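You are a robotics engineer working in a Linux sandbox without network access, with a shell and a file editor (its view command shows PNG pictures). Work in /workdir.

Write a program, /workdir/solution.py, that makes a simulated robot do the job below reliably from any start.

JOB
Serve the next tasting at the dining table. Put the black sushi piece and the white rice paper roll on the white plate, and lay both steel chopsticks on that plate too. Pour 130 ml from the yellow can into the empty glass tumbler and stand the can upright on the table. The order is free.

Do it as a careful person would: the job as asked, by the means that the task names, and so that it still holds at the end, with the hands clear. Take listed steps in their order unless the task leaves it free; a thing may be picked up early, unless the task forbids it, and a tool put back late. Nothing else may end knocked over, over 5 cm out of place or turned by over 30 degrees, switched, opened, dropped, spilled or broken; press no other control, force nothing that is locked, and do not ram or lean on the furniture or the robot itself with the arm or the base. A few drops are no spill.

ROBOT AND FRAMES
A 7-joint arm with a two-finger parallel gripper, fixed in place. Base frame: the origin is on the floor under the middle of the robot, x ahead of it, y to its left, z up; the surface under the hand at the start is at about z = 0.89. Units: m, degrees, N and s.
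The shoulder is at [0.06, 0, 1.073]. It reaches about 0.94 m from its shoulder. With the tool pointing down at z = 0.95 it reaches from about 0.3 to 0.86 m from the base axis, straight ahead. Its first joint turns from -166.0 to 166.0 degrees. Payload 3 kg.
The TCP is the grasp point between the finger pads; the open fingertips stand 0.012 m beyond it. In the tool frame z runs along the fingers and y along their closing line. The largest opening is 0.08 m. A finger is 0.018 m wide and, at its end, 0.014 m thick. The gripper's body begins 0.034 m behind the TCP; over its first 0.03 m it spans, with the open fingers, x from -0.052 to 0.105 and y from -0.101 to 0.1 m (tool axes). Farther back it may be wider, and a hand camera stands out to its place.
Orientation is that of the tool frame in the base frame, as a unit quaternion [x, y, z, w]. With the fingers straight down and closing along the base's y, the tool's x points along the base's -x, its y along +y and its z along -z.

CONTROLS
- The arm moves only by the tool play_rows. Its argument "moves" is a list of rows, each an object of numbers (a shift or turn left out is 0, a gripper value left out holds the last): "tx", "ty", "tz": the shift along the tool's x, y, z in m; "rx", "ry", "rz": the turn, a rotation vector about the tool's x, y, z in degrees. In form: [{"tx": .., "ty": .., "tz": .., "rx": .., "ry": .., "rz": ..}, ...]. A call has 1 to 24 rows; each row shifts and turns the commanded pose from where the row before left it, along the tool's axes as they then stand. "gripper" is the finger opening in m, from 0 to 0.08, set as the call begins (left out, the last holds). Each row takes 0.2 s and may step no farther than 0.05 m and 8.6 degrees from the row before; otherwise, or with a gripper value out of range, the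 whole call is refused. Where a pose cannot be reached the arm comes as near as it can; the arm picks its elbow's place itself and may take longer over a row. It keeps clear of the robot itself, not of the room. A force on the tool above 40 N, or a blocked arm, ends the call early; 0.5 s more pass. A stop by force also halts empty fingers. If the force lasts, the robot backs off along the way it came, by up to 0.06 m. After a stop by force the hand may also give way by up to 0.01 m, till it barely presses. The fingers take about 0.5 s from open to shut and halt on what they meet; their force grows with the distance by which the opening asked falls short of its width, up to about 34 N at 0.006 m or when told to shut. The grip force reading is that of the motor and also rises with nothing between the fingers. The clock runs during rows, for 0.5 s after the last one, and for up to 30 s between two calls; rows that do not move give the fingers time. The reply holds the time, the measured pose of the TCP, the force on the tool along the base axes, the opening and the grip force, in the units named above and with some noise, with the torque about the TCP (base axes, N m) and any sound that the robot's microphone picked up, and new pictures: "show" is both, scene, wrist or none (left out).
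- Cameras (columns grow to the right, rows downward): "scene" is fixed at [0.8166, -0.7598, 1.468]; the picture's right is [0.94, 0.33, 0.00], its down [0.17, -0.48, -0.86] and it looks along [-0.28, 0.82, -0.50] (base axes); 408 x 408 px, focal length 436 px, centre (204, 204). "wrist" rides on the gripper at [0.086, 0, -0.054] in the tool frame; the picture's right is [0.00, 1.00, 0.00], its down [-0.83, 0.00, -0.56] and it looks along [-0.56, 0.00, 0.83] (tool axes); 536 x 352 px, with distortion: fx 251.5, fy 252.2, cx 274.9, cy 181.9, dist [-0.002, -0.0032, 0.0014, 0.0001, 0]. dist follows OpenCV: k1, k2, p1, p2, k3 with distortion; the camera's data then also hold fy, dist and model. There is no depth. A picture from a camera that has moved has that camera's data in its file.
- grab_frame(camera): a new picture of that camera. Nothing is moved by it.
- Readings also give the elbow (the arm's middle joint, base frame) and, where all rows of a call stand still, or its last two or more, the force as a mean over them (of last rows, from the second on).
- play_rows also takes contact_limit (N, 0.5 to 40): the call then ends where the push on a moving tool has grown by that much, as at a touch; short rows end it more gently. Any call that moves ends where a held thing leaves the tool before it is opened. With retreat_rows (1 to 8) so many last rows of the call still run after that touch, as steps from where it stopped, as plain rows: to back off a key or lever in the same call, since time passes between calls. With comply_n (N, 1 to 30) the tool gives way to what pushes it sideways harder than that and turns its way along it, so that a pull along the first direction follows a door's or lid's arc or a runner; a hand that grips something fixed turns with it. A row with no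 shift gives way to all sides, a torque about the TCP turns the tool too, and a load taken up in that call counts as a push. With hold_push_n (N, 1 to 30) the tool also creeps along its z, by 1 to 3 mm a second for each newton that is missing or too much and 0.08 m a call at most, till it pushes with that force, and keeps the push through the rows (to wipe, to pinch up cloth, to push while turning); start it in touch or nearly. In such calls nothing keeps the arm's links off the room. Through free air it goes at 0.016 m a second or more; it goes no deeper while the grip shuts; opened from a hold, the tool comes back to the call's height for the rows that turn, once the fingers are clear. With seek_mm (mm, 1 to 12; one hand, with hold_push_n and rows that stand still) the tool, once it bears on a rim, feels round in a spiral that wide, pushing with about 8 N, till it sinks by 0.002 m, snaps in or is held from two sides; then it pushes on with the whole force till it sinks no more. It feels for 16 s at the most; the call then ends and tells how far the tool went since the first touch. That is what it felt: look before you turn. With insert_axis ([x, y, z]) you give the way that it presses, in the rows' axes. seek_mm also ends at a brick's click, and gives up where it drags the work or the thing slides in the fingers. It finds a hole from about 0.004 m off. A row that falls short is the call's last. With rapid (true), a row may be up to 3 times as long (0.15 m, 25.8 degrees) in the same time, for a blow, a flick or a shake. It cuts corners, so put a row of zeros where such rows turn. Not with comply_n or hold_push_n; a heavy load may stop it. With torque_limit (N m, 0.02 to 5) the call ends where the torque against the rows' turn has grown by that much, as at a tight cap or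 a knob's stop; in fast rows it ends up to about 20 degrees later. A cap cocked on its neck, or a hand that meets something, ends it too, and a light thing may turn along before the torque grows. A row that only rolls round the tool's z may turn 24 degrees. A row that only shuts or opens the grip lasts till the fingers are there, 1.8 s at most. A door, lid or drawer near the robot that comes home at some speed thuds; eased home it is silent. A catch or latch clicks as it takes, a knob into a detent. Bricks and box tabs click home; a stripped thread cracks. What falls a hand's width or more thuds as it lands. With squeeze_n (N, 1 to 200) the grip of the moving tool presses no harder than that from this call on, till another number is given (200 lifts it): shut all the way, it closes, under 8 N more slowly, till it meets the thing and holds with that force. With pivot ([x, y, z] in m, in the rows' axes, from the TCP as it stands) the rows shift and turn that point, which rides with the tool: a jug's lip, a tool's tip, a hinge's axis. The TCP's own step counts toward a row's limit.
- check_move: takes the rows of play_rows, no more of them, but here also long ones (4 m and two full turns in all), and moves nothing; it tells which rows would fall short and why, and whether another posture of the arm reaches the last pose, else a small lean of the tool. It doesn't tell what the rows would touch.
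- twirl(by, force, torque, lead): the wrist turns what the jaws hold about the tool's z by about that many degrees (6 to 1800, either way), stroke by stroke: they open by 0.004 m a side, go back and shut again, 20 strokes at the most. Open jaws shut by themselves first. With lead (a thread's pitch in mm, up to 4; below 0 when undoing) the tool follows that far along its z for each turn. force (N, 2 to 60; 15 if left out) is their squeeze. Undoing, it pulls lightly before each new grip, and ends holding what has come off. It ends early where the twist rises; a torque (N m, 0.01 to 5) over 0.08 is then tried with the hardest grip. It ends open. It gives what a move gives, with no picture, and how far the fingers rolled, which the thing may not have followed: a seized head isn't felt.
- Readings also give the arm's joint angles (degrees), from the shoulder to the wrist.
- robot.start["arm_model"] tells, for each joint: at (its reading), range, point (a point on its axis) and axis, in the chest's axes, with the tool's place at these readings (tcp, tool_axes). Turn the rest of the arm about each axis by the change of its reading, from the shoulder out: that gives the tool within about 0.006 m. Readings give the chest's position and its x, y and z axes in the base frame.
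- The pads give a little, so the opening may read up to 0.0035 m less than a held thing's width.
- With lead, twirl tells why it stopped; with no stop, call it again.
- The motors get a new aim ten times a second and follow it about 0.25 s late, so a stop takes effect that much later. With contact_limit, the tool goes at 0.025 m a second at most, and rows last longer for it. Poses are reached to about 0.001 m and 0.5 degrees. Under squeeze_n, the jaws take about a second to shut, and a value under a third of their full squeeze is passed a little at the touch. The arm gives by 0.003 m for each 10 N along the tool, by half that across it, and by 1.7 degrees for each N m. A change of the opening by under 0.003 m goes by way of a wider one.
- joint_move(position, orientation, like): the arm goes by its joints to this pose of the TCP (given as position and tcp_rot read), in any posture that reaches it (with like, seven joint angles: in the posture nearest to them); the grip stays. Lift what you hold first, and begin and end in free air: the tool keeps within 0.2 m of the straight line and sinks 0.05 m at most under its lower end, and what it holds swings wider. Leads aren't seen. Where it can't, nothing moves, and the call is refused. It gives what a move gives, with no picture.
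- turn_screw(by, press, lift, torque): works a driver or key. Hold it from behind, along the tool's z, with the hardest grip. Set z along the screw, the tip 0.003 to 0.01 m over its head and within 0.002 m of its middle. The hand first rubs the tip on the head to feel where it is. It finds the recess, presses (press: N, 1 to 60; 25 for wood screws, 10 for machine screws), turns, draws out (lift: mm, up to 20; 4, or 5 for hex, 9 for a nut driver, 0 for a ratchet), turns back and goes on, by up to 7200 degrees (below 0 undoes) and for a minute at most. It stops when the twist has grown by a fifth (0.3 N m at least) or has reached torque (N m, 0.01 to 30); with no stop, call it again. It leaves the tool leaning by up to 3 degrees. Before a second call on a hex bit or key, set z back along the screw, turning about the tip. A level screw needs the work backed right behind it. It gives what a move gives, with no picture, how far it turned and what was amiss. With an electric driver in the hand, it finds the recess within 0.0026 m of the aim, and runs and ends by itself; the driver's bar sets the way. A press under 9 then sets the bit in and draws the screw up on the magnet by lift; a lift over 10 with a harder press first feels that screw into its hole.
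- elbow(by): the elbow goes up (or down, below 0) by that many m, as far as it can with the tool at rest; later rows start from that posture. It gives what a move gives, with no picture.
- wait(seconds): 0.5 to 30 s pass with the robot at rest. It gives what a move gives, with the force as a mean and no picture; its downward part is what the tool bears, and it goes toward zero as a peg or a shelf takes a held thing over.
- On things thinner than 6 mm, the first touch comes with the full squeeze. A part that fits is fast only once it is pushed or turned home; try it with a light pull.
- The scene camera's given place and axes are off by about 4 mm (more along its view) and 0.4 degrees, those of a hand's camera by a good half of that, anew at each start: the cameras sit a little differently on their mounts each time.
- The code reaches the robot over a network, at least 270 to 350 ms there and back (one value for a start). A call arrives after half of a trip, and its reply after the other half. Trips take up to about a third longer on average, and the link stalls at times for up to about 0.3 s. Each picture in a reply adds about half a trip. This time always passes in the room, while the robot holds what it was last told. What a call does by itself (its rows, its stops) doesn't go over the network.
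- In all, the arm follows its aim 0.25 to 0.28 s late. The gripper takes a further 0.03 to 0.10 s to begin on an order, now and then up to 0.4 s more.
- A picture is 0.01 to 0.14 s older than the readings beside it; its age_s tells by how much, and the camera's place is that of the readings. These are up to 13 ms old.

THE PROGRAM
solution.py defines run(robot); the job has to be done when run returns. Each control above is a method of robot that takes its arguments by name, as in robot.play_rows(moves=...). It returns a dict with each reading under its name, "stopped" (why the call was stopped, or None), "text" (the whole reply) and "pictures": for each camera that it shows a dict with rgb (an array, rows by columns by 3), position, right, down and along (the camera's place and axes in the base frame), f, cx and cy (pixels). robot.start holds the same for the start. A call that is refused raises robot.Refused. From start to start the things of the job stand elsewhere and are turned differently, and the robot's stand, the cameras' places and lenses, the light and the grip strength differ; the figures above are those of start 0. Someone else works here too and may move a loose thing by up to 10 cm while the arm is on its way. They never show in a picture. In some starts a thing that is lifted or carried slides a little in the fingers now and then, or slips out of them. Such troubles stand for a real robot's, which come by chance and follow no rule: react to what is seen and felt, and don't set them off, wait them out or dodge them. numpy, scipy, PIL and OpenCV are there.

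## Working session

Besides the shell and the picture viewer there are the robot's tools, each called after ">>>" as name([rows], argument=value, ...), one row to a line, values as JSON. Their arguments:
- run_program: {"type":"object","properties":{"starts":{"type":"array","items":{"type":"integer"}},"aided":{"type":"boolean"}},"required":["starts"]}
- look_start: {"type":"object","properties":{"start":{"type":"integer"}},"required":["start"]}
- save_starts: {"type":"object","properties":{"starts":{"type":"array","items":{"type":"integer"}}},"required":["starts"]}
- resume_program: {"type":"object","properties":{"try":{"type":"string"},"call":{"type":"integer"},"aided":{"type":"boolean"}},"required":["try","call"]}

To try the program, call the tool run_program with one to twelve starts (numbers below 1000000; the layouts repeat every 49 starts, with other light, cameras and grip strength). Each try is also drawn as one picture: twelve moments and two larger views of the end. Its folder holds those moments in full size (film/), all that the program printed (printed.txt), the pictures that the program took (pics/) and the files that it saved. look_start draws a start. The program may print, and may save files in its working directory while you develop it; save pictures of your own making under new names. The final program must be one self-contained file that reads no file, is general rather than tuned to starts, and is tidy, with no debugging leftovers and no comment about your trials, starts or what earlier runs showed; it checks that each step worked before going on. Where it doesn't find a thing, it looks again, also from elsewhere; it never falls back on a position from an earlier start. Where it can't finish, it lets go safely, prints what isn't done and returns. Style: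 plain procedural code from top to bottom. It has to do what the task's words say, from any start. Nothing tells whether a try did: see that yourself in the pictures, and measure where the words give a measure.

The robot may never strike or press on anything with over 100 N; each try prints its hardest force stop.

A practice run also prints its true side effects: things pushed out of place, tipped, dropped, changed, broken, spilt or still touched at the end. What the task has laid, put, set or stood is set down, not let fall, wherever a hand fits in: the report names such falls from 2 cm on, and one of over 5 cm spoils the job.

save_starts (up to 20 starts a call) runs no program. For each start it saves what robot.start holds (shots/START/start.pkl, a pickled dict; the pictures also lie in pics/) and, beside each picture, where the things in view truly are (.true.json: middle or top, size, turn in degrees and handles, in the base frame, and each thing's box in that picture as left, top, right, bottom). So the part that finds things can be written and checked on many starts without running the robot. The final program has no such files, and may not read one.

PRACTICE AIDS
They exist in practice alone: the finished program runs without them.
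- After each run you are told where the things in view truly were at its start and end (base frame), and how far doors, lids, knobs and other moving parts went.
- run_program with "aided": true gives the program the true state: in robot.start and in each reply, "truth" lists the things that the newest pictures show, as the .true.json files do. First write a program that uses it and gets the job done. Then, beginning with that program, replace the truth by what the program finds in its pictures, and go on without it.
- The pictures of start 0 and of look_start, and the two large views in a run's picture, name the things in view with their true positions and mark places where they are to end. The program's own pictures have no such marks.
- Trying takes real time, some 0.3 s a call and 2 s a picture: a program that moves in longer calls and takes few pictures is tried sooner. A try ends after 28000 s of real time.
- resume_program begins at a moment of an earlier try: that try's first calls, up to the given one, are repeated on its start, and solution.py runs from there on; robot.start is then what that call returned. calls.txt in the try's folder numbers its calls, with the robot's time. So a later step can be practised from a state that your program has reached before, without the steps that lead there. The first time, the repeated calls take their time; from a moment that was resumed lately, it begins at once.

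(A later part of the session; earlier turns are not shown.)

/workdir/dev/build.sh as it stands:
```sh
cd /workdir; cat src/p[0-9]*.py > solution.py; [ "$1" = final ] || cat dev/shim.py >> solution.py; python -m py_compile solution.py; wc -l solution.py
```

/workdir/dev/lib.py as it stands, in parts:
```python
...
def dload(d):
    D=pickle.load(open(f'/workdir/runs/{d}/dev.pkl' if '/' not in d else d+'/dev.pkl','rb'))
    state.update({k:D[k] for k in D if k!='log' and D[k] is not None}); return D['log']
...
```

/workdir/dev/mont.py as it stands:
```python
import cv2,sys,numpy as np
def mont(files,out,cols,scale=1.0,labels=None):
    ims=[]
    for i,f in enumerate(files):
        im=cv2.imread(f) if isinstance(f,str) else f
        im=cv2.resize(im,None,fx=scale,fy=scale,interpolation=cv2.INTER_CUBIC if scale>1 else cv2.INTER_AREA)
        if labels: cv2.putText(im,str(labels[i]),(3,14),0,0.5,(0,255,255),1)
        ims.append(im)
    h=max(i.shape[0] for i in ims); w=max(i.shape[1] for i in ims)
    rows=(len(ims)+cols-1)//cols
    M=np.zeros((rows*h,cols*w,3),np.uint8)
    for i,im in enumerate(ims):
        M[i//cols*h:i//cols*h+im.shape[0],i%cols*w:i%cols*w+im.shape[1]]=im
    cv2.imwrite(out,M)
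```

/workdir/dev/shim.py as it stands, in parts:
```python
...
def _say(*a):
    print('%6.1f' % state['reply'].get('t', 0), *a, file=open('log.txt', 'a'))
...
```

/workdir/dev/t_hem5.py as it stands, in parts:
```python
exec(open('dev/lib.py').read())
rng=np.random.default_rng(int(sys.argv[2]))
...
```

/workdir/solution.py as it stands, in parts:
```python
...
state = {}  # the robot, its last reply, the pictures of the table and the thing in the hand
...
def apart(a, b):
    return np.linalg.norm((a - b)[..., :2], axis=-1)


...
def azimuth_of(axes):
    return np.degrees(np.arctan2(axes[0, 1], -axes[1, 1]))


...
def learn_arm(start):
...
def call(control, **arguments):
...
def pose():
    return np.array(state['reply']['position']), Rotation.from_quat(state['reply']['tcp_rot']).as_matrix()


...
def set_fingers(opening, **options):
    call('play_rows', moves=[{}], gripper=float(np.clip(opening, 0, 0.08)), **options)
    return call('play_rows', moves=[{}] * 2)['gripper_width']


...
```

>>> run_program(starts=[45,46,47,48,90])

```text
start 45: the program ran to its end; ended at 932 s after 336 calls; force stops 0; side effects: none; picture: runs/042_start45/film.png
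truly, at the start (base frame, m): steel chopstick middle [0.514, 0.266, 0.893], turned -61.0 degrees; side plate middle [0.324, 0.219, 0.9], turned 140.0 degrees; steel chopstick middle [0.529, 0.071, 0.893], turned 151.0 degrees; sushi piece middle [0.657, 0.326, 0.958]; rice paper roll middle [0.759, 0.451, 0.966]; sparkling water can middle [0.322, 0.733, 0.95], turned 100.0 degrees; tumbler middle [0.148, 0.48, 0.936], turned -96.0 degrees; pickled cabbage bit middle [0.579, 0.382, 0.948], turned -45.0 degrees; pickled cabbage bit middle [0.559, 0.388, 0.949], turned -45.0 degrees; dessert takeaway box left flap middle [0.814, 0.213, 0.98], turned to 88.0 degrees (shut 0.0, open 100.0); dessert takeaway box front flap middle [0.838, 0.105, 0.982], turned to 100.0 degrees (shut 0.0, open 100.0); pickled cabbage bit middle [0.512, 0.444, 0.95], turned -45.0 degrees
truly, at the end (base frame, m): steel chopstick middle [0.327, 0.275, 0.913], turned -6.0 degrees; side plate middle [0.324, 0.219, 0.9], turned 140.0 degrees; steel chopstick middle [0.325, 0.251, 0.913], turned 175.0 degrees; sushi piece middle [0.374, 0.191, 0.91]; rice paper roll middle [0.296, 0.2, 0.918]; sparkling water can middle [0.29, 0.439, 0.95], turned 22.0 degrees; tumbler middle [0.148, 0.48, 0.936], turned -96.0 degrees; ring pull middle [0.299, 0.443, 1.012], turned to 15.9 degrees (shut 0.0, open 80.0); pickled cabbage bit middle [0.512, 0.444, 0.95], turned -45.0 degrees; teaspoon middle [0.35, 0.605, 0.897], turned 51.0 degrees; bamboo serving board middle [0.667, 0.478, 0.917], turned -40.0 degrees
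truly, parts that move: dessert takeaway box left flap turns from 0 (shut) to 100 (open) degrees: 88 at the start, 88 to 88 on the way, 88 at the end; dessert takeaway box front flap turns from 0 (shut) to 100 (open) degrees: 100 at the start, 100 to 100 on the way, 100 at the end; ring pull turns from 0 (shut) to 80 (open) degrees: 16 at the start, 15.9 to 16 on the way, 15.9 at the end; lasagne takeaway box left flap turns from 0 (shut) to 100 (open) degrees: 90 at the start, 90 to 90 on the way, 90 at the end; dessert takeaway box back flap turns from 0 (shut) to 100 (open) degrees: 86 at the start, 86 to 86 on the way, 86 at the end; dessert takeaway box right flap turns from 0 (shut) to 100 (open) degrees: 104 at the start, 104 to 104 on the way, 104 at the end; lasagne takeaway box front flap turns from 0 (shut) to 100 (open) degrees: 84 at the start, 84 to 84 on the way, 84 at the end; lasagne takeaway box back flap turns from 0 (shut) to 100 (open) degrees: 62 at the start, 62 to 62 on the way, 62 at the end
Poured 128 ml by weight.

start 46: the program ran to its end; ended at 991 s after 305 calls; force stops 0; side effects: none; picture: runs/042_start46/film.png
truly, at the start (base frame, m): steel chopstick middle [0.642, -0.096, 0.893], turned 1.0 degrees; side plate middle [0.455, 0.04, 0.9], turned 47.0 degrees; steel chopstick middle [0.804, -0.2, 0.893], turned -84.0 degrees; sushi piece middle [0.727, 0.185, 0.958]; rice paper roll middle [0.829, 0.31, 0.966]; sparkling water can middle [0.355, 0.544, 0.95], turned 97.0 degrees; tumbler middle [0.201, 0.3, 0.936], turned -105.0 degrees; pickled cabbage bit middle [0.63, 0.247, 0.949], turned -45.0 degrees
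truly, at the end (base frame, m): steel chopstick middle [0.485, 0.038, 0.913], turned -88.0 degrees; side plate middle [0.452, 0.037, 0.9], turned 43.0 degrees; steel chopstick middle [0.512, 0.036, 0.913], turned -87.0 degrees; sushi piece middle [0.435, -0.013, 0.91]; rice paper roll middle [0.426, 0.06, 0.918]; sparkling water can middle [0.334, 0.28, 0.95], turned -24.0 degrees; tumbler middle [0.201, 0.3, 0.936], turned -105.0 degrees; pickled cabbage bit middle [0.582, 0.303, 0.95], turned -45.0 degrees
truly, parts that move: ring pull turns from 0 (shut) to 80 (open) degrees: 16 at the start, 15.9 to 16 on the way, 15.9 at the end; dessert takeaway box left flap turns from 0 (shut) to 100 (open) degrees: 88 at the start, 88 to 88 on the way, 88 at the end; dessert takeaway box front flap turns from 0 (shut) to 100 (open) degrees: 100 at the start, 100 to 100 on the way, 100 at the end; dessert takeaway box right flap turns from 0 (shut) to 100 (open) degrees: 104 at the start, 104 to 104 on the way, 104 at the end; dessert takeaway box back flap turns from 0 (shut) to 100 (open) degrees: 86 at the start, 86 to 86 on the way, 86 at the end; lasagne takeaway box front flap turns from 0 (shut) to 100 (open) degrees: 84 at the start, 84 to 84 on the way, 84 at the end; lasagne takeaway box left flap turns from 0 (shut) to 100 (open) degrees: 90 at the start, 90 to 90 on the way, 90 at the end
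Poured 134 ml by weight.

start 47: the program ran to its end; ended at 1219 s after 325 calls; force stops 0; side effects: none; picture: runs/042_start47/film.png
truly, at the start (base frame, m): side plate middle [0.382, -0.147, 0.9], turned 0.0 degrees; steel chopstick middle [0.379, -0.677, 0.893], turned -173.0 degrees; sushi piece middle [0.595, -0.334, 0.958]; rice paper roll middle [0.755, -0.318, 0.966]; sparkling water can middle [0.967, -0.063, 0.95], turned 180.0 degrees; tumbler middle [0.499, 0.261, 0.936], turned -28.0 degrees; pickled cabbage bit middle [0.576, -0.148, 0.95], turned -90.0 degrees; teaspoon middle [0.575, 0.08, 0.897], turned 6.0 degrees; pickled cabbage bit middle [0.57, -0.221, 0.949], turned -90.0 degrees; pickled cabbage bit middle [0.579, -0.239, 0.948], turned -90.0 degrees; courgette lasagne middle [0.746, -0.099, 0.963]; nut cheese crumb middle [0.704, -0.179, 0.951], turned -90.0 degrees; steel fork middle [0.774, -0.028, 0.955], turned -11.0 degrees; brown paper liner middle [0.757, -0.116, 0.945]
truly, at the end (base frame, m): steel chopstick middle [0.354, -0.097, 0.913], turned 35.0 degrees; side plate middle [0.384, -0.148, 0.9], turned -1.0 degrees; steel chopstick middle [0.367, -0.12, 0.913], turned -145.0 degrees; sushi piece middle [0.437, -0.138, 0.91]; rice paper roll middle [0.377, -0.182, 0.918]; sparkling water can middle [0.349, 0.266, 0.95], turned 159.0 degrees; tumbler middle [0.499, 0.261, 0.936], turned -28.0 degrees; pickled cabbage bit middle [0.576, -0.148, 0.95], turned -90.0 degrees; pickled cabbage bit middle [0.57, -0.221, 0.949], turned -90.0 degrees; pickled cabbage bit middle [0.579, -0.239, 0.948], turned -90.0 degrees; bamboo serving board middle [0.71, -0.233, 0.917], turned -85.0 degrees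; courgette lasagne middle [0.746, -0.099, 0.963]; brown paper liner middle [0.757, -0.116, 0.945]; teaspoon middle [0.575, 0.08, 0.897], turned 6.0 degrees; steel fork middle [0.774, -0.028, 0.955], turned -11.0 degrees; chocolate cookie sandwich middle [0.75, -0.407, 0.965]
truly, parts that move: dessert takeaway box left flap turns from 0 (shut) to 100 (open) degrees: 88 at the start, 88 to 88 on the way, 88 at the end; dessert takeaway box front flap turns from 0 (shut) to 100 (open) degrees: 100 at the start, 100 to 100 on the way, 100 at the end; dessert takeaway box back flap turns from 0 (shut) to 100 (open) degrees: 86 at the start, 86 to 86 on the way, 86 at the end; dessert takeaway box right flap turns from 0 (shut) to 100 (open) degrees: 104 at the start, 104 to 104 on the way, 104 at the end; lasagne takeaway box front flap turns from 0 (shut) to 100 (open) degrees: 84 at the start, 84 to 84 on the way, 84 at the end; lasagne takeaway box left flap turns from 0 (shut) to 100 (open) degrees: 90 at the start, 90 to 90 on the way, 90 at the end; lasagne takeaway box right flap turns from 0 (shut) to 100 (open) degrees: 100 at the start, 100 to 100 on the way, 100 at the end; ring pull turns from 0 (shut) to 80 (open) degrees: 16 at the start, 15.9 to 16 on the way, 15.9 at the end
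Poured 128 ml by weight.

start 48: the program ran to its end; ended at 1197 s after 352 calls; force stops 0; side effects: none; picture: runs/042_start48/film.png
truly, at the start (base frame, m): steel chopstick middle [0.517, -0.058, 0.893], turned -137.0 degrees; side plate middle [0.383, 0.06, 0.9], turned -89.0 degrees; steel chopstick middle [0.699, -0.125, 0.893], turned -133.0 degrees; sushi piece middle [0.692, 0.149, 0.958]; rice paper roll middle [0.794, 0.274, 0.966]; sparkling water can middle [0.578, 0.648, 0.95], turned 29.0 degrees; tumbler middle [0.223, 0.356, 0.936], turned 99.0 degrees; pickled cabbage bit middle [0.547, 0.267, 0.95], turned -45.0 degrees; pickled cabbage bit middle [0.595, 0.212, 0.949], turned -45.0 degrees; nut cheese crumb middle [0.659, 0.336, 0.951], turned -45.0 degrees; courgette lasagne middle [0.632, 0.422, 0.963]; brown paper liner middle [0.653, 0.418, 0.945]; nut cheese crumb middle [0.711, 0.357, 0.949], turned -45.0 degrees; steel fork middle [0.602, 0.492, 0.955], turned 34.0 degrees; teaspoon middle [0.385, 0.428, 0.897], turned 51.0 degrees; bamboo serving board middle [0.703, 0.302, 0.917], turned -40.0 degrees
truly, at the end (base frame, m): steel chopstick middle [0.441, 0.07, 0.913], turned -79.0 degrees; side plate middle [0.383, 0.06, 0.9], turned -89.0 degrees; steel chopstick middle [0.414, 0.068, 0.913], turned -79.0 degrees; sushi piece middle [0.368, 0.009, 0.91]; rice paper roll middle [0.354, 0.081, 0.918]; sparkling water can middle [0.138, 0.466, 0.95], turned 162.0 degrees; tumbler middle [0.223, 0.356, 0.936], turned 99.0 degrees; pickled cabbage bit middle [0.547, 0.267, 0.95], turned -45.0 degrees; pickled cabbage bit middle [0.595, 0.212, 0.949], turned -45.0 degrees; pickled cabbage bit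 middle [0.614, 0.205, 0.948], turned -45.0 degrees; nut cheese crumb middle [0.659, 0.336, 0.951], turned -45.0 degrees; teaspoon middle [0.385, 0.428, 0.897], turned 51.0 degrees; bamboo serving board middle [0.703, 0.302, 0.917], turned -40.0 degrees; courgette lasagne middle [0.632, 0.422, 0.963]; brown paper liner middle [0.653, 0.418, 0.945]; pickled cabbage bit middle [0.765, 0.222, 0.951], turned -45.0 degrees
truly, parts that move: ring pull turns from 0 (shut) to 80 (open) degrees: 16 at the start, 15.9 to 16 on the way, 15.9 at the end; dessert takeaway box left flap turns from 0 (shut) to 100 (open) degrees: 88 at the start, 88 to 88 on the way, 88 at the end; dessert takeaway box front flap turns from 0 (shut) to 100 (open) degrees: 100 at the start, 100 to 100 on the way, 100 at the end; dessert takeaway box back flap turns from 0 (shut) to 100 (open) degrees: 86 at the start, 86 to 86 on the way, 86 at the end; dessert takeaway box right flap turns from 0 (shut) to 100 (open) degrees: 104 at the start, 104 to 104 on the way, 104 at the end; lasagne takeaway box left flap turns from 0 (shut) to 100 (open) degrees: 90 at the start, 90 to 90 on the way, 90 at the end
Poured 133 ml by weight.

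start 90: the program ran to its end; ended at 1009 s after 328 calls; force stops 0; side effects: none; picture: runs/042_start90/film.png
truly, at the start (base frame, m): steel chopstick middle [0.762, -0.092, 0.893], turned 132.0 degrees; side plate middle [0.48, 0.004, 0.9], turned -46.0 degrees; steel chopstick middle [0.637, -0.246, 0.893], turned -75.0 degrees; sushi piece middle [0.727, 0.114, 0.958]; rice paper roll middle [0.829, 0.239, 0.966]; sparkling water can middle [0.531, 0.482, 0.95], turned 136.0 degrees; tumbler middle [0.212, 0.366, 0.936], turned 91.0 degrees; ring pull middle [0.524, 0.488, 1.012], turned to 16.0 degrees (shut 0.0, open 80.0); teaspoon middle [0.421, 0.392, 0.897], turned 51.0 degrees
truly, at the end (base frame, m): steel chopstick middle [0.51, 0.002, 0.913], turned 88.0 degrees; side plate middle [0.476, 0.001, 0.9], turned -49.0 degrees; steel chopstick middle [0.535, -0.004, 0.913], turned -93.0 degrees; sushi piece middle [0.453, -0.047, 0.91]; rice paper roll middle [0.453, 0.027, 0.918]; sparkling water can middle [0.33, 0.448, 0.95], turned 3.0 degrees; tumbler middle [0.212, 0.366, 0.936], turned 91.0 degrees
truly, parts that move: ring pull turns from 0 (shut) to 80 (open) degrees: 16 at the start, 15.9 to 16 on the way, 15.9 at the end; dessert takeaway box left flap turns from 0 (shut) to 100 (open) degrees: 88 at the start, 88 to 88 on the way, 88 at the end; dessert takeaway box front flap turns from 0 (shut) to 100 (open) degrees: 100 at the start, 100 to 100 on the way, 100 at the end; lasagne takeaway box left flap turns from 0 (shut) to 100 (open) degrees: 90 at the start, 90 to 90 on the way, 90 at the end; dessert takeaway box right flap turns from 0 (shut) to 100 (open) degrees: 104 at the start, 104 to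 104 on the way, 104 at the end; dessert takeaway box back flap turns from 0 (shut) to 100 (open) degrees: 86 at the start, 86 to 86 on the way, 86 at the end; lasagne takeaway box front flap turns from 0 (shut) to 100 (open) degrees: 84 at the start, 84 to 84 on the way, 84 at the end
Trouble: the fingers did not get hold of the chopstick.
Poured 128 ml by weight.
```

```bash
cd /workdir; cat dev/ends.py; python dev/ends.py 042; sed -n 70,135p runs/042_start90/calls.txt | tr '\n' ';'
```

```text
import sys,glob,cv2,numpy as np
ims=[]
for d in sorted(glob.glob(f'/workdir/runs/{sys.argv[1]}_start*')):
    try: im=cv2.imread(d+'/film.png')[600:]
    except Exception: continue
    im=np.concatenate([im[:,120:520],im[:,655:1265]],1); cv2.putText(im,d.split('/')[-1],(5,20),0,.6,(0,255,255),2); ims.append(cv2.resize(im,None,fx=.75,fy=.75,interpolation=cv2.INTER_AREA))
if len(ims)%2: ims.append(0*ims[0])
cv2.imwrite('/workdir/dev/m1.png',np.concatenate([np.concatenate(ims[i:i+2],1) for i in range(0,len(ims),2)]))
70 139.0 s grab_frame;71 144.0 s joint_move;72 144.3 s grab_frame;73 150.6 s joint_move;74 150.9 s check_move;75 154.0 s play_rows;76 154.3 s grab_frame;77 157.4 s play_rows;78 158.6 s play_rows;79 162.6 s play_rows;80 163.8 s play_rows;81 166.9 s play_rows;82 172.7 s play_rows;83 173.9 s play_rows;84 175.8 s play_rows;85 177.0 s play_rows;86 179.9 s play_rows;87 180.9 s play_rows;88 182.2 s play_rows;89 184.9 s joint_move;90 185.2 s grab_frame;91 187.7 s joint_move;92 188.0 s grab_frame;93 190.4 s joint_move;94 190.7 s grab_frame;95 194.5 s joint_move;96 194.9 s grab_frame;97 199.4 s joint_move;98 199.8 s check_move;99 202.6 s play_rows;100 202.9 s grab_frame;101 205.8 s play_rows;102 207.1 s play_rows;103 211.1 s play_rows;104 212.4 s play_rows;105 215.4 s play_rows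;106 221.8 s play_rows;107 223.2 s play_rows;108 225.1 s play_rows;109 225.7 s check_move;110 226.9 s play_rows;111 239.0 s play_rows;112 239.3 s grab_frame;113 241.2 s play_rows;114 245.5 s play_rows;115 246.8 s play_rows;116 248.0 s play_rows;117 249.9 s play_rows;118 252.3 s play_rows;119 253.8 s play_rows;120 255.0 s play_rows;121 256.7 s joint_move;122 257.0 s grab_frame;123 259.6 s joint_move;124 259.9 s grab_frame;125 262.9 s play_rows;126 264.2 s play_rows;127 265.4 s joint_move;128 265.7 s grab_frame;129 268.1 s joint_move;130 268.5 s grab_frame;131 270.9 s joint_move;132 271.3 s grab_frame;133 275.9 s joint_move;134 276.2 s grab_frame;135 278.9 s joint_move;
```

View /workdir/dev/m1.png

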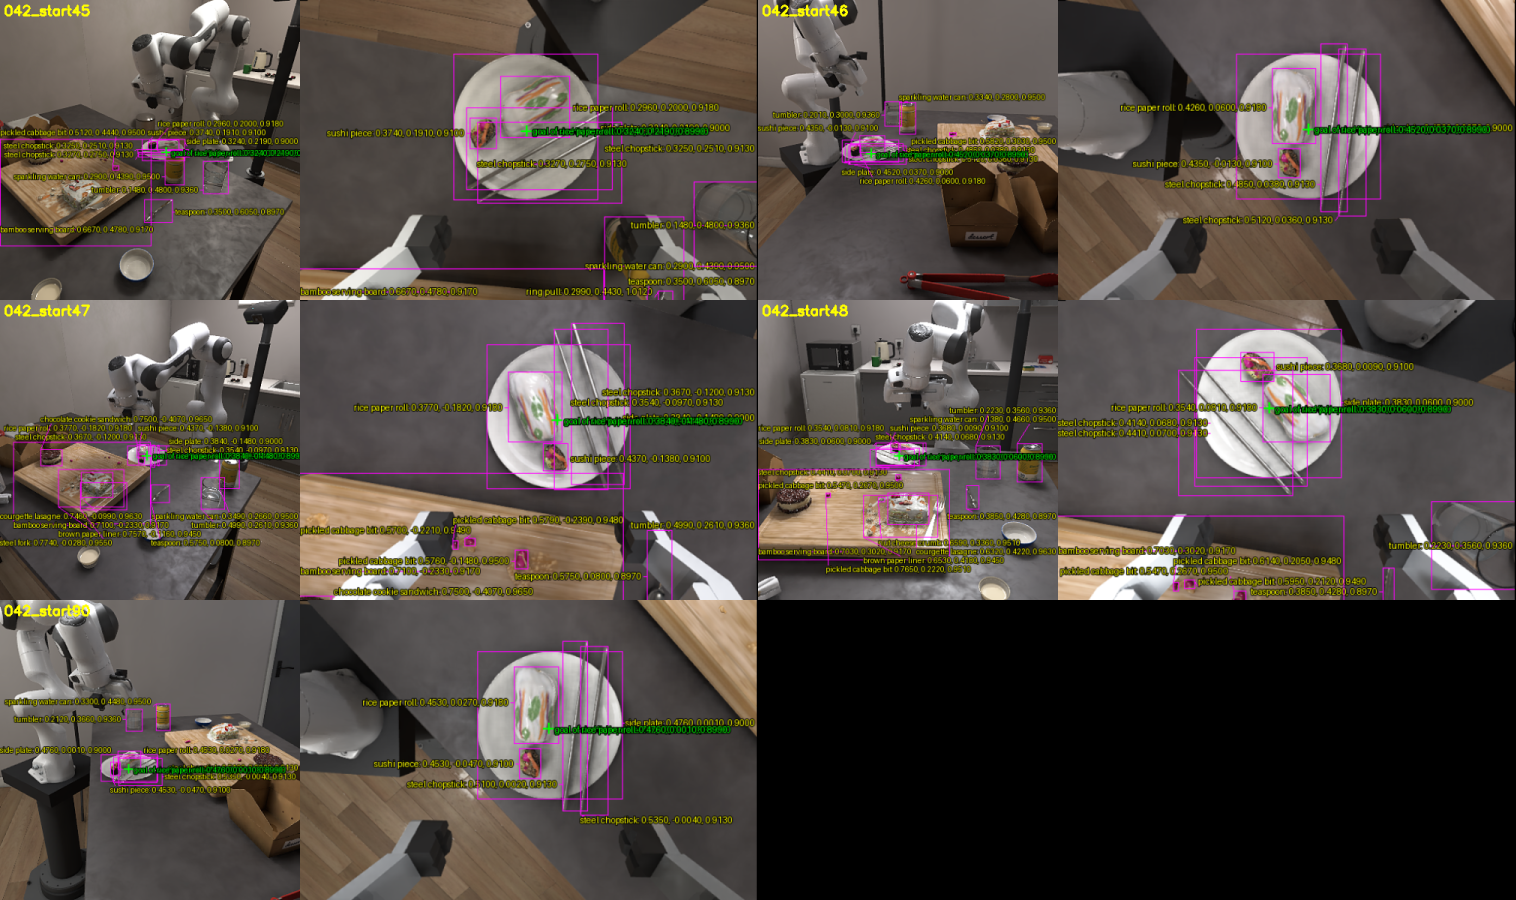

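```bash
cd /workdir; for f in runs/0{1[5-9],2[0-9],3[0-9],4[0-1]}*/log.txt; do awk -v f=$f '/locate (chop|sushi|roll|can)/{c=($0~/chop/)} /serving_grasps/{sg=$0} /lower_to_touch/{lt=$0} c&&(/did not get hold/||/ pick chop/){split(lt,a,"None"); split(sg,b,"]"); n=split($0,e,"["); if (b[2]!~/^, 90/ || a[2]~/0\.0[78][0-9]* *$/) print f, b[2], a[2], ($0~/TROUBLE/?"FAIL":"ok"), e[n]}' $f; done
cat > dev/exp_pinch.py <<'EOF'


def _run(robot):
    state.update(robot=robot, reply=robot.start, held=None, mount=np.zeros(6), blocked=[], doubted=[], laid=set())
    learn_arm(robot.start)
    def tell(tag):
        r = call('grab_frame', camera='wrist'); p, axes = pose()
        t = min((t for t in r['truth'] if 'chopstick' in t['name']), key=lambda t: apart(np.array(t['centre']), p))
        _say(tag, p, state['reply']['gripper_width'], state['reply']['ft_force'], state['reply']['finger_force'], t['centre'], t['yaw'], (np.array(t['centre']) - p) @ axes)
    _say(pose()[1], azimuth_of(pose()[1]))
    tell('start')
    set_fingers(0, squeeze_n=12); tell('shut')
    set_fingers(0.08); tell('open')
    call('wait', seconds=1); tell('later')
EOF
bash dev/build.sh; cat dev/exp_pinch.py >> solution.py
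```

```text
runs/016_start14/log.txt , 70, 122, 0.8)  [ 0.5727 -0.1437  0.9046] 0.0306  ok  0.5725 -0.1438  0.923 ] 0.0016 0.1
runs/016_start14/log.txt , 70, -58, 0.8)  [ 0.5733 -0.1443  0.9047] 0.0305  ok  0.573  -0.1442  0.922 ] 0.0036 14.9
runs/016_start14/log.txt , 70, -73, 1.61)  [0.5081 0.0948 0.9048] 0.08  ok 0.508  0.0945 0.9224] 0.0031 14.0
runs/016_start19/log.txt , 90, -12, 0.54)  [ 0.4328 -0.6152  0.9024] 0.0796  ok  0.4331 -0.615   0.9203] 0.0038 13.9
runs/016_start29/log.txt , 90, -70, 1.25)  [ 0.7224 -0.012   0.9026] 0.0798  ok  0.7227 -0.0129  0.9206] 0.0036 13.0
runs/016_start7/log.txt , 80, 11, 0.54)  [ 0.5421 -0.0836  0.9037] 0.0297  ok  0.5421 -0.0838  0.9216] 0.0038 12.9
runs/016_start7/log.txt , 80, 135, 0.48)  [ 0.777  -0.1348  0.9036] 0.0304  ok  0.7769 -0.1347  0.9211] 0.0036 14.0
runs/016_start9/log.txt , 70, 162, 2.05)  [ 0.8972 -0.2086  0.9046] 0.0795  FAIL  0.8976 -0.2079  0.9076] 0.0793
runs/016_start9/log.txt , 70, 134, 1.34)  [ 0.8737 -0.2252  0.9047] 0.0793  ok  0.8738 -0.2252  0.9231] 0.0037 11.3
runs/018_start13/log.txt , 70, 190, 0.8)  [ 0.3913 -0.7922  0.9047] 0.0297  ok  0.3904 -0.7924  0.9229] 0.0036 11.9
runs/018_start14/log.txt , 70, 122, 0.8)  [ 0.5733 -0.143   0.9046] 0.0302  ok  0.5731 -0.1431  0.9225] 0.0037 9.8
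runs/018_start14/log.txt , 70, 123, 0.8)  [ 0.5382 -0.089   0.9046] 0.0306  ok  0.5382 -0.0886  0.9225] 0.0039 14.5
runs/018_start14/log.txt , 70, -73, 1.61)  [0.5089 0.0918 0.9047] 0.0802  FAIL 0.5094 0.0913 0.908 ] 0.08
runs/018_start14/log.txt , 70, -79, 1.07)  [0.5093 0.0981 0.9045] 0.0306  ok 0.5088 0.098  0.9221] 0.0033 14.7
runs/018_start16/log.txt , 80, 121, 0.4)  [ 0.5388 -0.169   0.9036] 0.0297  ok  0.5385 -0.1689  0.9212] 0.0032 17.0
runs/018_start16/log.txt , 80, -40, 0.74)  [ 0.6501 -0.0608  0.9036] 0.0295  ok  0.6494 -0.0608  0.9211] 0.0037 11.9
runs/019_start27/log.txt , 80, 56, 0.46)  [ 0.5235 -0.0944  0.904 ] 0.0302  FAIL  0.5237 -0.094   0.904 ] 0.0299
runs/019_start27/log.txt , 80, 58, 0.46)  [ 0.5825 -0.1207  0.9036] 0.0302  ok  0.5833 -0.1208  0.9218] 0.0038 11.6
runs/019_start27/log.txt , 70, -120, 0.8)  [ 0.8147 -0.2151  0.9048] 0.0301  ok  0.814  -0.2153  0.9218] 0.0036 12.1
runs/019_start28/log.txt , 90, 52, 0.81)  [ 0.7037 -0.1314  0.9024] 0.0803  ok  0.7043 -0.1309  0.9201] 0.0032 13.9
runs/019_start31/log.txt , 80, -23, 5.59)  [ 0.2163 -0.3811  0.9036] 0.0298  ok  0.2165 -0.3804  0.9219] 0.003 12.5
runs/019_start31/log.txt , 70, -54, 0.8)  [ 0.2767 -0.2233  0.9046] 0.0306  ok  0.2774 -0.2234  0.9225] 0.0036 11.7
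runs/024_start14/log.txt , 70, -58, 0.8)  [ 0.5732 -0.1438  0.9046] 0.0302  ok  0.573  -0.1437  0.9227] 0.0037 9.2
runs/024_start14/log.txt , 70, -73, 1.61)  [0.5092 0.0947 0.9047] 0.0797  FAIL 0.5101 0.0947 0.908 ] 0.0798
runs/024_start14/log.txt , 70, -79, 1.07)  [0.5129 0.101  0.9046] 0.0305  ok 0.513  0.1011 0.9223] 0.0035 14.4
runs/024_start21/log.txt , 90, -55, 0.54)  [ 0.4509 -0.3828  0.9023] 0.0799  ok  0.4511 -0.3829  0.92  ] 0.0038 12.4
runs/024_start27/log.txt , 80, 56, 0.46)  [ 0.5248 -0.0954  0.9038] 0.0302  ok  0.5253 -0.0954  0.9216] 0.0037 12.1
runs/024_start27/log.txt , 80, -118, 0.8)  [ 0.8006 -0.228   0.904 ] 0.0301  ok  0.8002 -0.2293  0.9211] 0.0037 12.2
runs/024_start76/log.txt , 80, 56, 0.46)  [ 0.5257 -0.0966  0.9038] 0.0298  ok  0.5257 -0.0969  0.922 ] 0.0033 17.7
runs/024_start76/log.txt , 70, -120, 0.8)  [ 0.8162 -0.2142  0.9047] 0.0302  ok  0.8165 -0.2131  0.9227] 0.0039 7.9
runs/024_start9/log.txt , 70, 161, 2.33)  [ 0.9    -0.1954  0.9046] 0.0793  FAIL  0.9006 -0.1947  0.9086] 0.0789
runs/024_start9/log.txt , 70, 138, 1.5)  [ 0.8839 -0.2219  0.9046] 0.0785  ok  0.8835 -0.2219  0.9226] 0.0036 11.6
runs/031_start58/log.txt , 70, 161, 2.33)  [ 0.899  -0.1944  0.9046] 0.08  FAIL  0.8995 -0.1948  0.9081] 0.0791
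runs/031_start58/log.txt , 70, 146, 1.34)  [ 0.8877 -0.223   0.9047] 0.0791  ok  0.8877 -0.2236  0.9229] 0.0038 12.4
runs/033_start60/log.txt , 80, 188, 7.98)  [0.6985 0.0532 0.9037] 0.0298  ok 0.7263 0.0194 0.9239] 0.005 14.0
runs/033_start60/log.txt , 90, 162, 4.78)  [0.7053 0.0285 0.9023] 0.0798  ok 0.7061 0.0243 0.9206] 0.0047 14.1
runs/034_start60/log.txt   [0.7122 0.0692 0.9023] 0.0299  ok 0.7119 0.0696 0.9041] 0.0052 12.8
runs/039_start41/log.txt , 55, 163, 57.11)  [ 0.7803 -0.093   0.9251] 0.0793  FAIL  0.7811 -0.0931  0.9253] 0.0789
runs/040_start41/log.txt , 90, -60, 0.81)  [ 0.7694 -0.1449  0.9023] 0.079  ok  0.7692 -0.1446  0.9207] 0.0038 12.7
runs/041_start60/log.txt   [0.7112 0.0701 0.9023] 0.0298  ok 0.7116 0.0703 0.9041] 0.0049 13.8
1570 solution.py
```

>>> resume_program(try="037_start41", call=81, aided=true)

```text
start 41: the program ran to its end; ended at 183 s after 9 calls; force stops 0; side effects: none; picture: runs/043_start41/film.png
truly, at the start (base frame, m): steel chopstick middle [0.762, -0.092, 0.893], turned 132.0 degrees; side plate middle [0.48, 0.004, 0.9], turned -46.0 degrees; steel chopstick middle [0.637, -0.246, 0.893], turned -75.0 degrees; sushi piece middle [0.727, 0.114, 0.958]; rice paper roll middle [0.829, 0.239, 0.966]; sparkling water can middle [0.531, 0.482, 0.95], turned 136.0 degrees; tumbler middle [0.212, 0.366, 0.936], turned 91.0 degrees; ring pull middle [0.524, 0.488, 1.012], turned to 16.0 degrees (shut 0.0, open 80.0)
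truly, at the end (base frame, m): steel chopstick middle [0.833, -0.08, 0.893], turned 131.0 degrees; side plate middle [0.48, 0.004, 0.9], turned -46.0 degrees; steel chopstick middle [0.537, 0.003, 0.913], turned -89.0 degrees; sushi piece middle [0.727, 0.114, 0.958]; rice paper roll middle [0.829, 0.239, 0.966]; sparkling water can middle [0.531, 0.482, 0.95], turned 136.0 degrees; tumbler middle [0.212, 0.366, 0.936], turned 91.0 degrees; dessert takeaway box front flap middle [0.909, -0.107, 0.982], turned to 100.0 degrees (shut 0.0, open 100.0); dessert takeaway box left flap middle [0.885, 0.001, 0.98], turned to 88.0 degrees (shut 0.0, open 100.0); dessert takeaway box middle [0.952, -0.048, 0.922], turned -36.0 degrees; dessert takeaway box back flap middle [0.991, 0.006, 0.982], turned to 86.0 degrees (shut 0.0, open 100.0); dessert takeaway box right flap middle [1.026, -0.101, 0.979], turned to 104.0 degrees (shut 0.0, open 100.0); lasagne takeaway box front flap middle [1.03, 0.025, 0.982], turned to 84.0 degrees (shut 0.0, open 100.0); chocolate cookie sandwich middle [0.889, 0.172, 0.965]; lasagne takeaway box left flap middle [0.987, 0.122, 0.98], turned to 90.0 degrees (shut 0.0, open 100.0); lasagne takeaway box middle [1.061, 0.083, 0.922], turned -28.0 degrees
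truly, parts that move: ring pull turns from 0 (shut) to 80 (open) degrees: 16 at the start, 16 to 16 on the way, 16 at the end; dessert takeaway box left flap turns from 0 (shut) to 100 (open) degrees: 88 at the start, 88 to 88 on the way, 88 at the end; dessert takeaway box front flap turns from 0 (shut) to 100 (open) degrees: 100 at the start, 100 to 100 on the way, 100 at the end; dessert takeaway box right flap turns from 0 (shut) to 100 (open) degrees: 104 at the start, 104 to 104 on the way, 104 at the end; dessert takeaway box back flap turns from 0 (shut) to 100 (open) degrees: 86 at the start, 86 to 86 on the way, 86 at the end; lasagne takeaway box front flap turns from 0 (shut) to 100 (open) degrees: 84 at the start, 84 to 84 on the way, 84 at the end; lasagne takeaway box left flap turns from 0 (shut) to 100 (open) degrees: 90 at the start, 90 to 90 on the way, 90 at the end
```

```bash
cd /workdir; cp dev/final_v2.py solution.py; cat runs/043_start41/log.txt | cut -c1-200; cat > dev/t_pics.py <<'EOF'
exec(open('dev/lib.py').read())
L=dload(sys.argv[1])
ims=[]
for n in range(len(L)):
    im=L[n]['pic']['rgb'][:,:,::-1].copy(); im=np.clip(im*1.6,0,255).astype(np.uint8); cv2.putText(im,str(n),(5,25),0,0.9,(0,0,255),2); ims.append(im)
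while len(ims)%3: ims.append(0*ims[0])
cv2.imwrite('dev/m1.png',np.vstack([np.hstack(ims[i:i+3]) for i in range(0,min(12,len(ims)),3)]))
EOF
python dev/t_pics.py 043_start41
```

```text
 170.1 [[-0.2436  0.9547 -0.171 ]
 [ 0.7807  0.2976  0.5495]
 [ 0.5754  0.0004 -0.8178]] 107.31144935718194
 170.1 start [ 0.7584 -0.1149  0.9053] 0.0797 [0.6, -0.1, -0.3] 0.3 [0.833, -0.08, 0.893] 131.0 [0.002  0.0816 0.0165]
 176.7 shut [ 0.7584 -0.1149  0.9053] 0.0 [0.6, 0.1, 0.1] 0.0 [0.833, -0.08, 0.893] 131.0 [0.0021 0.0816 0.0164]
 180.0 open [ 0.7584 -0.1144  0.9053] 0.08 [0.0, 0.2, -0.5] 0.1 [0.833, -0.08, 0.893] 131.0 [0.0011 0.0815 0.0158]
 182.4 later [ 0.7584 -0.1144  0.9053] 0.08 [0.5, -0.9, -0.8] 0.1 [0.833, -0.08, 0.893] 131.0 [0.0011 0.0815 0.0158]
```

View /workdir/dev/m1.png

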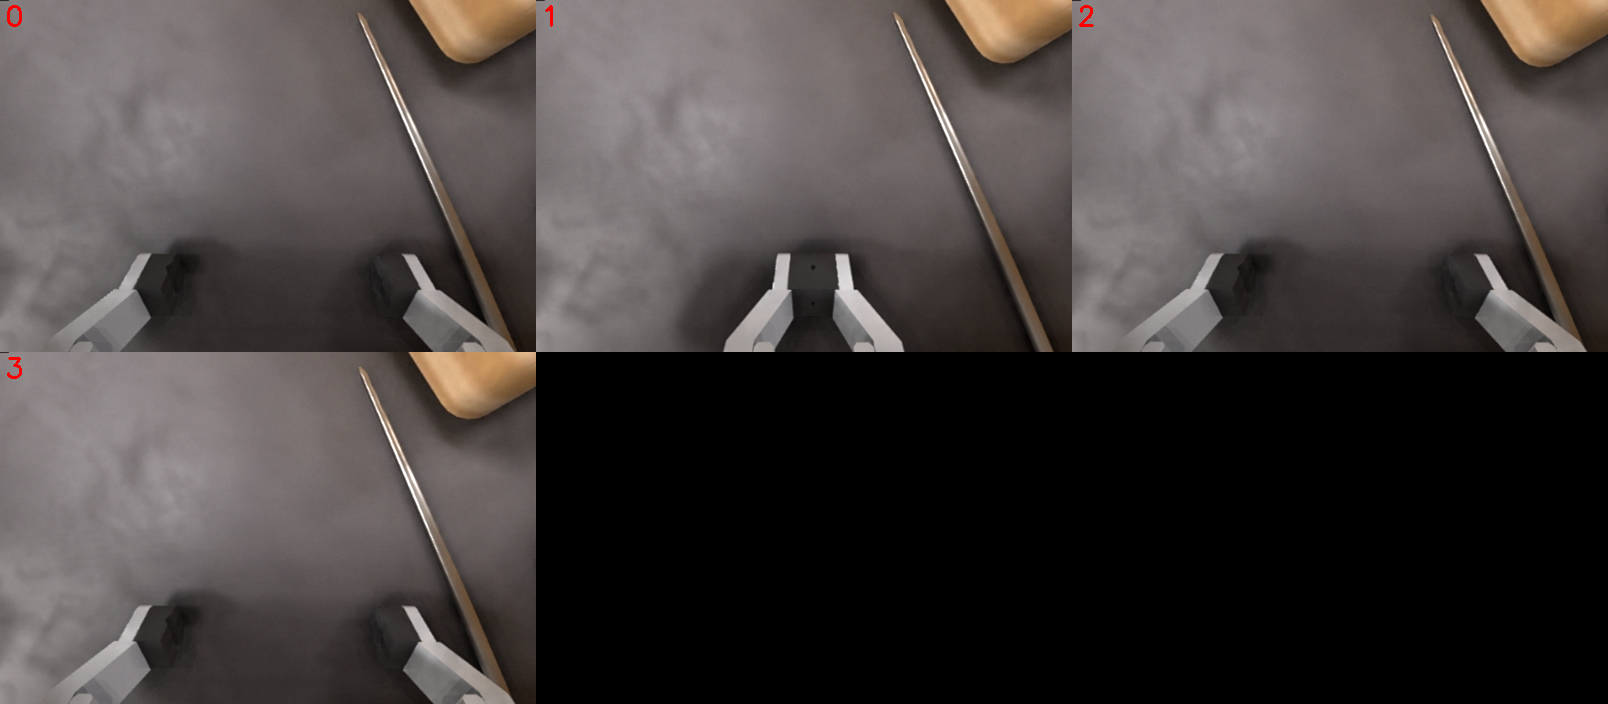

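```bash
cd /workdir; bash dev/build.sh; cat dev/exp_pinch.py >> solution.py
```

```text
1570 solution.py
```

>>> resume_program(try="042_start90", call=81, aided=true)

```text
start 90: the program ran to its end; ended at 181 s after 9 calls; force stops 0; side effects: none; picture: runs/044_start90/film.png
truly, at the start (base frame, m): steel chopstick middle [0.762, -0.092, 0.893], turned 132.0 degrees; side plate middle [0.48, 0.004, 0.9], turned -46.0 degrees; steel chopstick middle [0.637, -0.246, 0.893], turned -75.0 degrees; sushi piece middle [0.727, 0.114, 0.958]; rice paper roll middle [0.829, 0.239, 0.966]; sparkling water can middle [0.531, 0.482, 0.95], turned 136.0 degrees; tumbler middle [0.212, 0.366, 0.936], turned 91.0 degrees; ring pull middle [0.524, 0.488, 1.012], turned to 16.0 degrees (shut 0.0, open 80.0); teaspoon middle [0.421, 0.392, 0.897], turned 51.0 degrees
truly, at the end (base frame, m): steel chopstick middle [0.746, -0.1, 0.893], turned 130.0 degrees; side plate middle [0.48, 0.004, 0.9], turned -46.0 degrees; steel chopstick middle [0.539, 0.001, 0.913], turned -90.0 degrees; sushi piece middle [0.727, 0.114, 0.958]; rice paper roll middle [0.829, 0.239, 0.966]; sparkling water can middle [0.531, 0.482, 0.95], turned 136.0 degrees; tumbler middle [0.212, 0.366, 0.936], turned 91.0 degrees; dessert takeaway box front flap middle [0.909, -0.107, 0.982], turned to 100.0 degrees (shut 0.0, open 100.0); dessert takeaway box left flap middle [0.885, 0.001, 0.98], turned to 88.0 degrees (shut 0.0, open 100.0); dessert takeaway box middle [0.952, -0.048, 0.922], turned -36.0 degrees; dessert takeaway box back flap middle [0.991, 0.006, 0.982], turned to 86.0 degrees (shut 0.0, open 100.0); dessert takeaway box right flap middle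 [1.026, -0.101, 0.979], turned to 104.0 degrees (shut 0.0, open 100.0); chocolate cookie sandwich middle [0.889, 0.172, 0.965]; tongs middle [1.089, -0.162, 0.905], turned 47.0 degrees; lasagne takeaway box left flap middle [0.987, 0.122, 0.98], turned to 90.0 degrees (shut 0.0, open 100.0); bamboo serving board middle [0.738, 0.266, 0.917], turned -40.0 degrees
truly, parts that move: ring pull turns from 0 (shut) to 80 (open) degrees: 16 at the start, 16 to 16 on the way, 16 at the end; dessert takeaway box left flap turns from 0 (shut) to 100 (open) degrees: 88 at the start, 88 to 88 on the way, 88 at the end; dessert takeaway box front flap turns from 0 (shut) to 100 (open) degrees: 100 at the start, 100 to 100 on the way, 100 at the end; dessert takeaway box right flap turns from 0 (shut) to 100 (open) degrees: 104 at the start, 104 to 104 on the way, 104 at the end; dessert takeaway box back flap turns from 0 (shut) to 100 (open) degrees: 86 at the start, 86 to 86 on the way, 86 at the end; lasagne takeaway box front flap turns from 0 (shut) to 100 (open) degrees: 84 at the start, 84 to 84 on the way, 84 at the end; lasagne takeaway box left flap turns from 0 (shut) to 100 (open) degrees: 90 at the start, 90 to 90 on the way, 90 at the end
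```

```bash
cd /workdir; cp dev/final_v2.py solution.py; cat runs/044_start90/log.txt | cut -c1-200; python dev/t_pics.py 044_start90
```

```text
 166.9 [[-0.2431  0.9552 -0.1687]
 [ 0.7836  0.2959  0.5463]
 [ 0.5717  0.0006 -0.8205]] 107.21039305576748
 166.9 start [ 0.7571 -0.1146  0.9053] 0.0802 [0.6, 0.3, 0.7] 0.1 [0.762, -0.092, 0.893] 132.0 [0.0095 0.0114 0.0216]
 173.4 STOP play_rows stopped in row 1: the held thing left the tool; the commanded pose is now the measured one
 174.7 shut [ 0.7576 -0.1151  0.9092] 0.0 [-0.2, 0.4, 1.2] 3.0 [0.746, -0.1, 0.893] 130.0 [ 0.0054 -0.0066  0.0235]
 177.8 open [ 0.7577 -0.1151  0.9093] 0.0795 [0.1, -0.6, 0.3] 0.0 [0.746, -0.1, 0.893] 130.0 [ 0.0054 -0.0067  0.0236]
 180.1 later [ 0.7577 -0.1151  0.9093] 0.0795 [-0.3, 0.1, 0.3] 0.2 [0.746, -0.1, 0.893] 130.0 [ 0.0054 -0.0067  0.0236]
```

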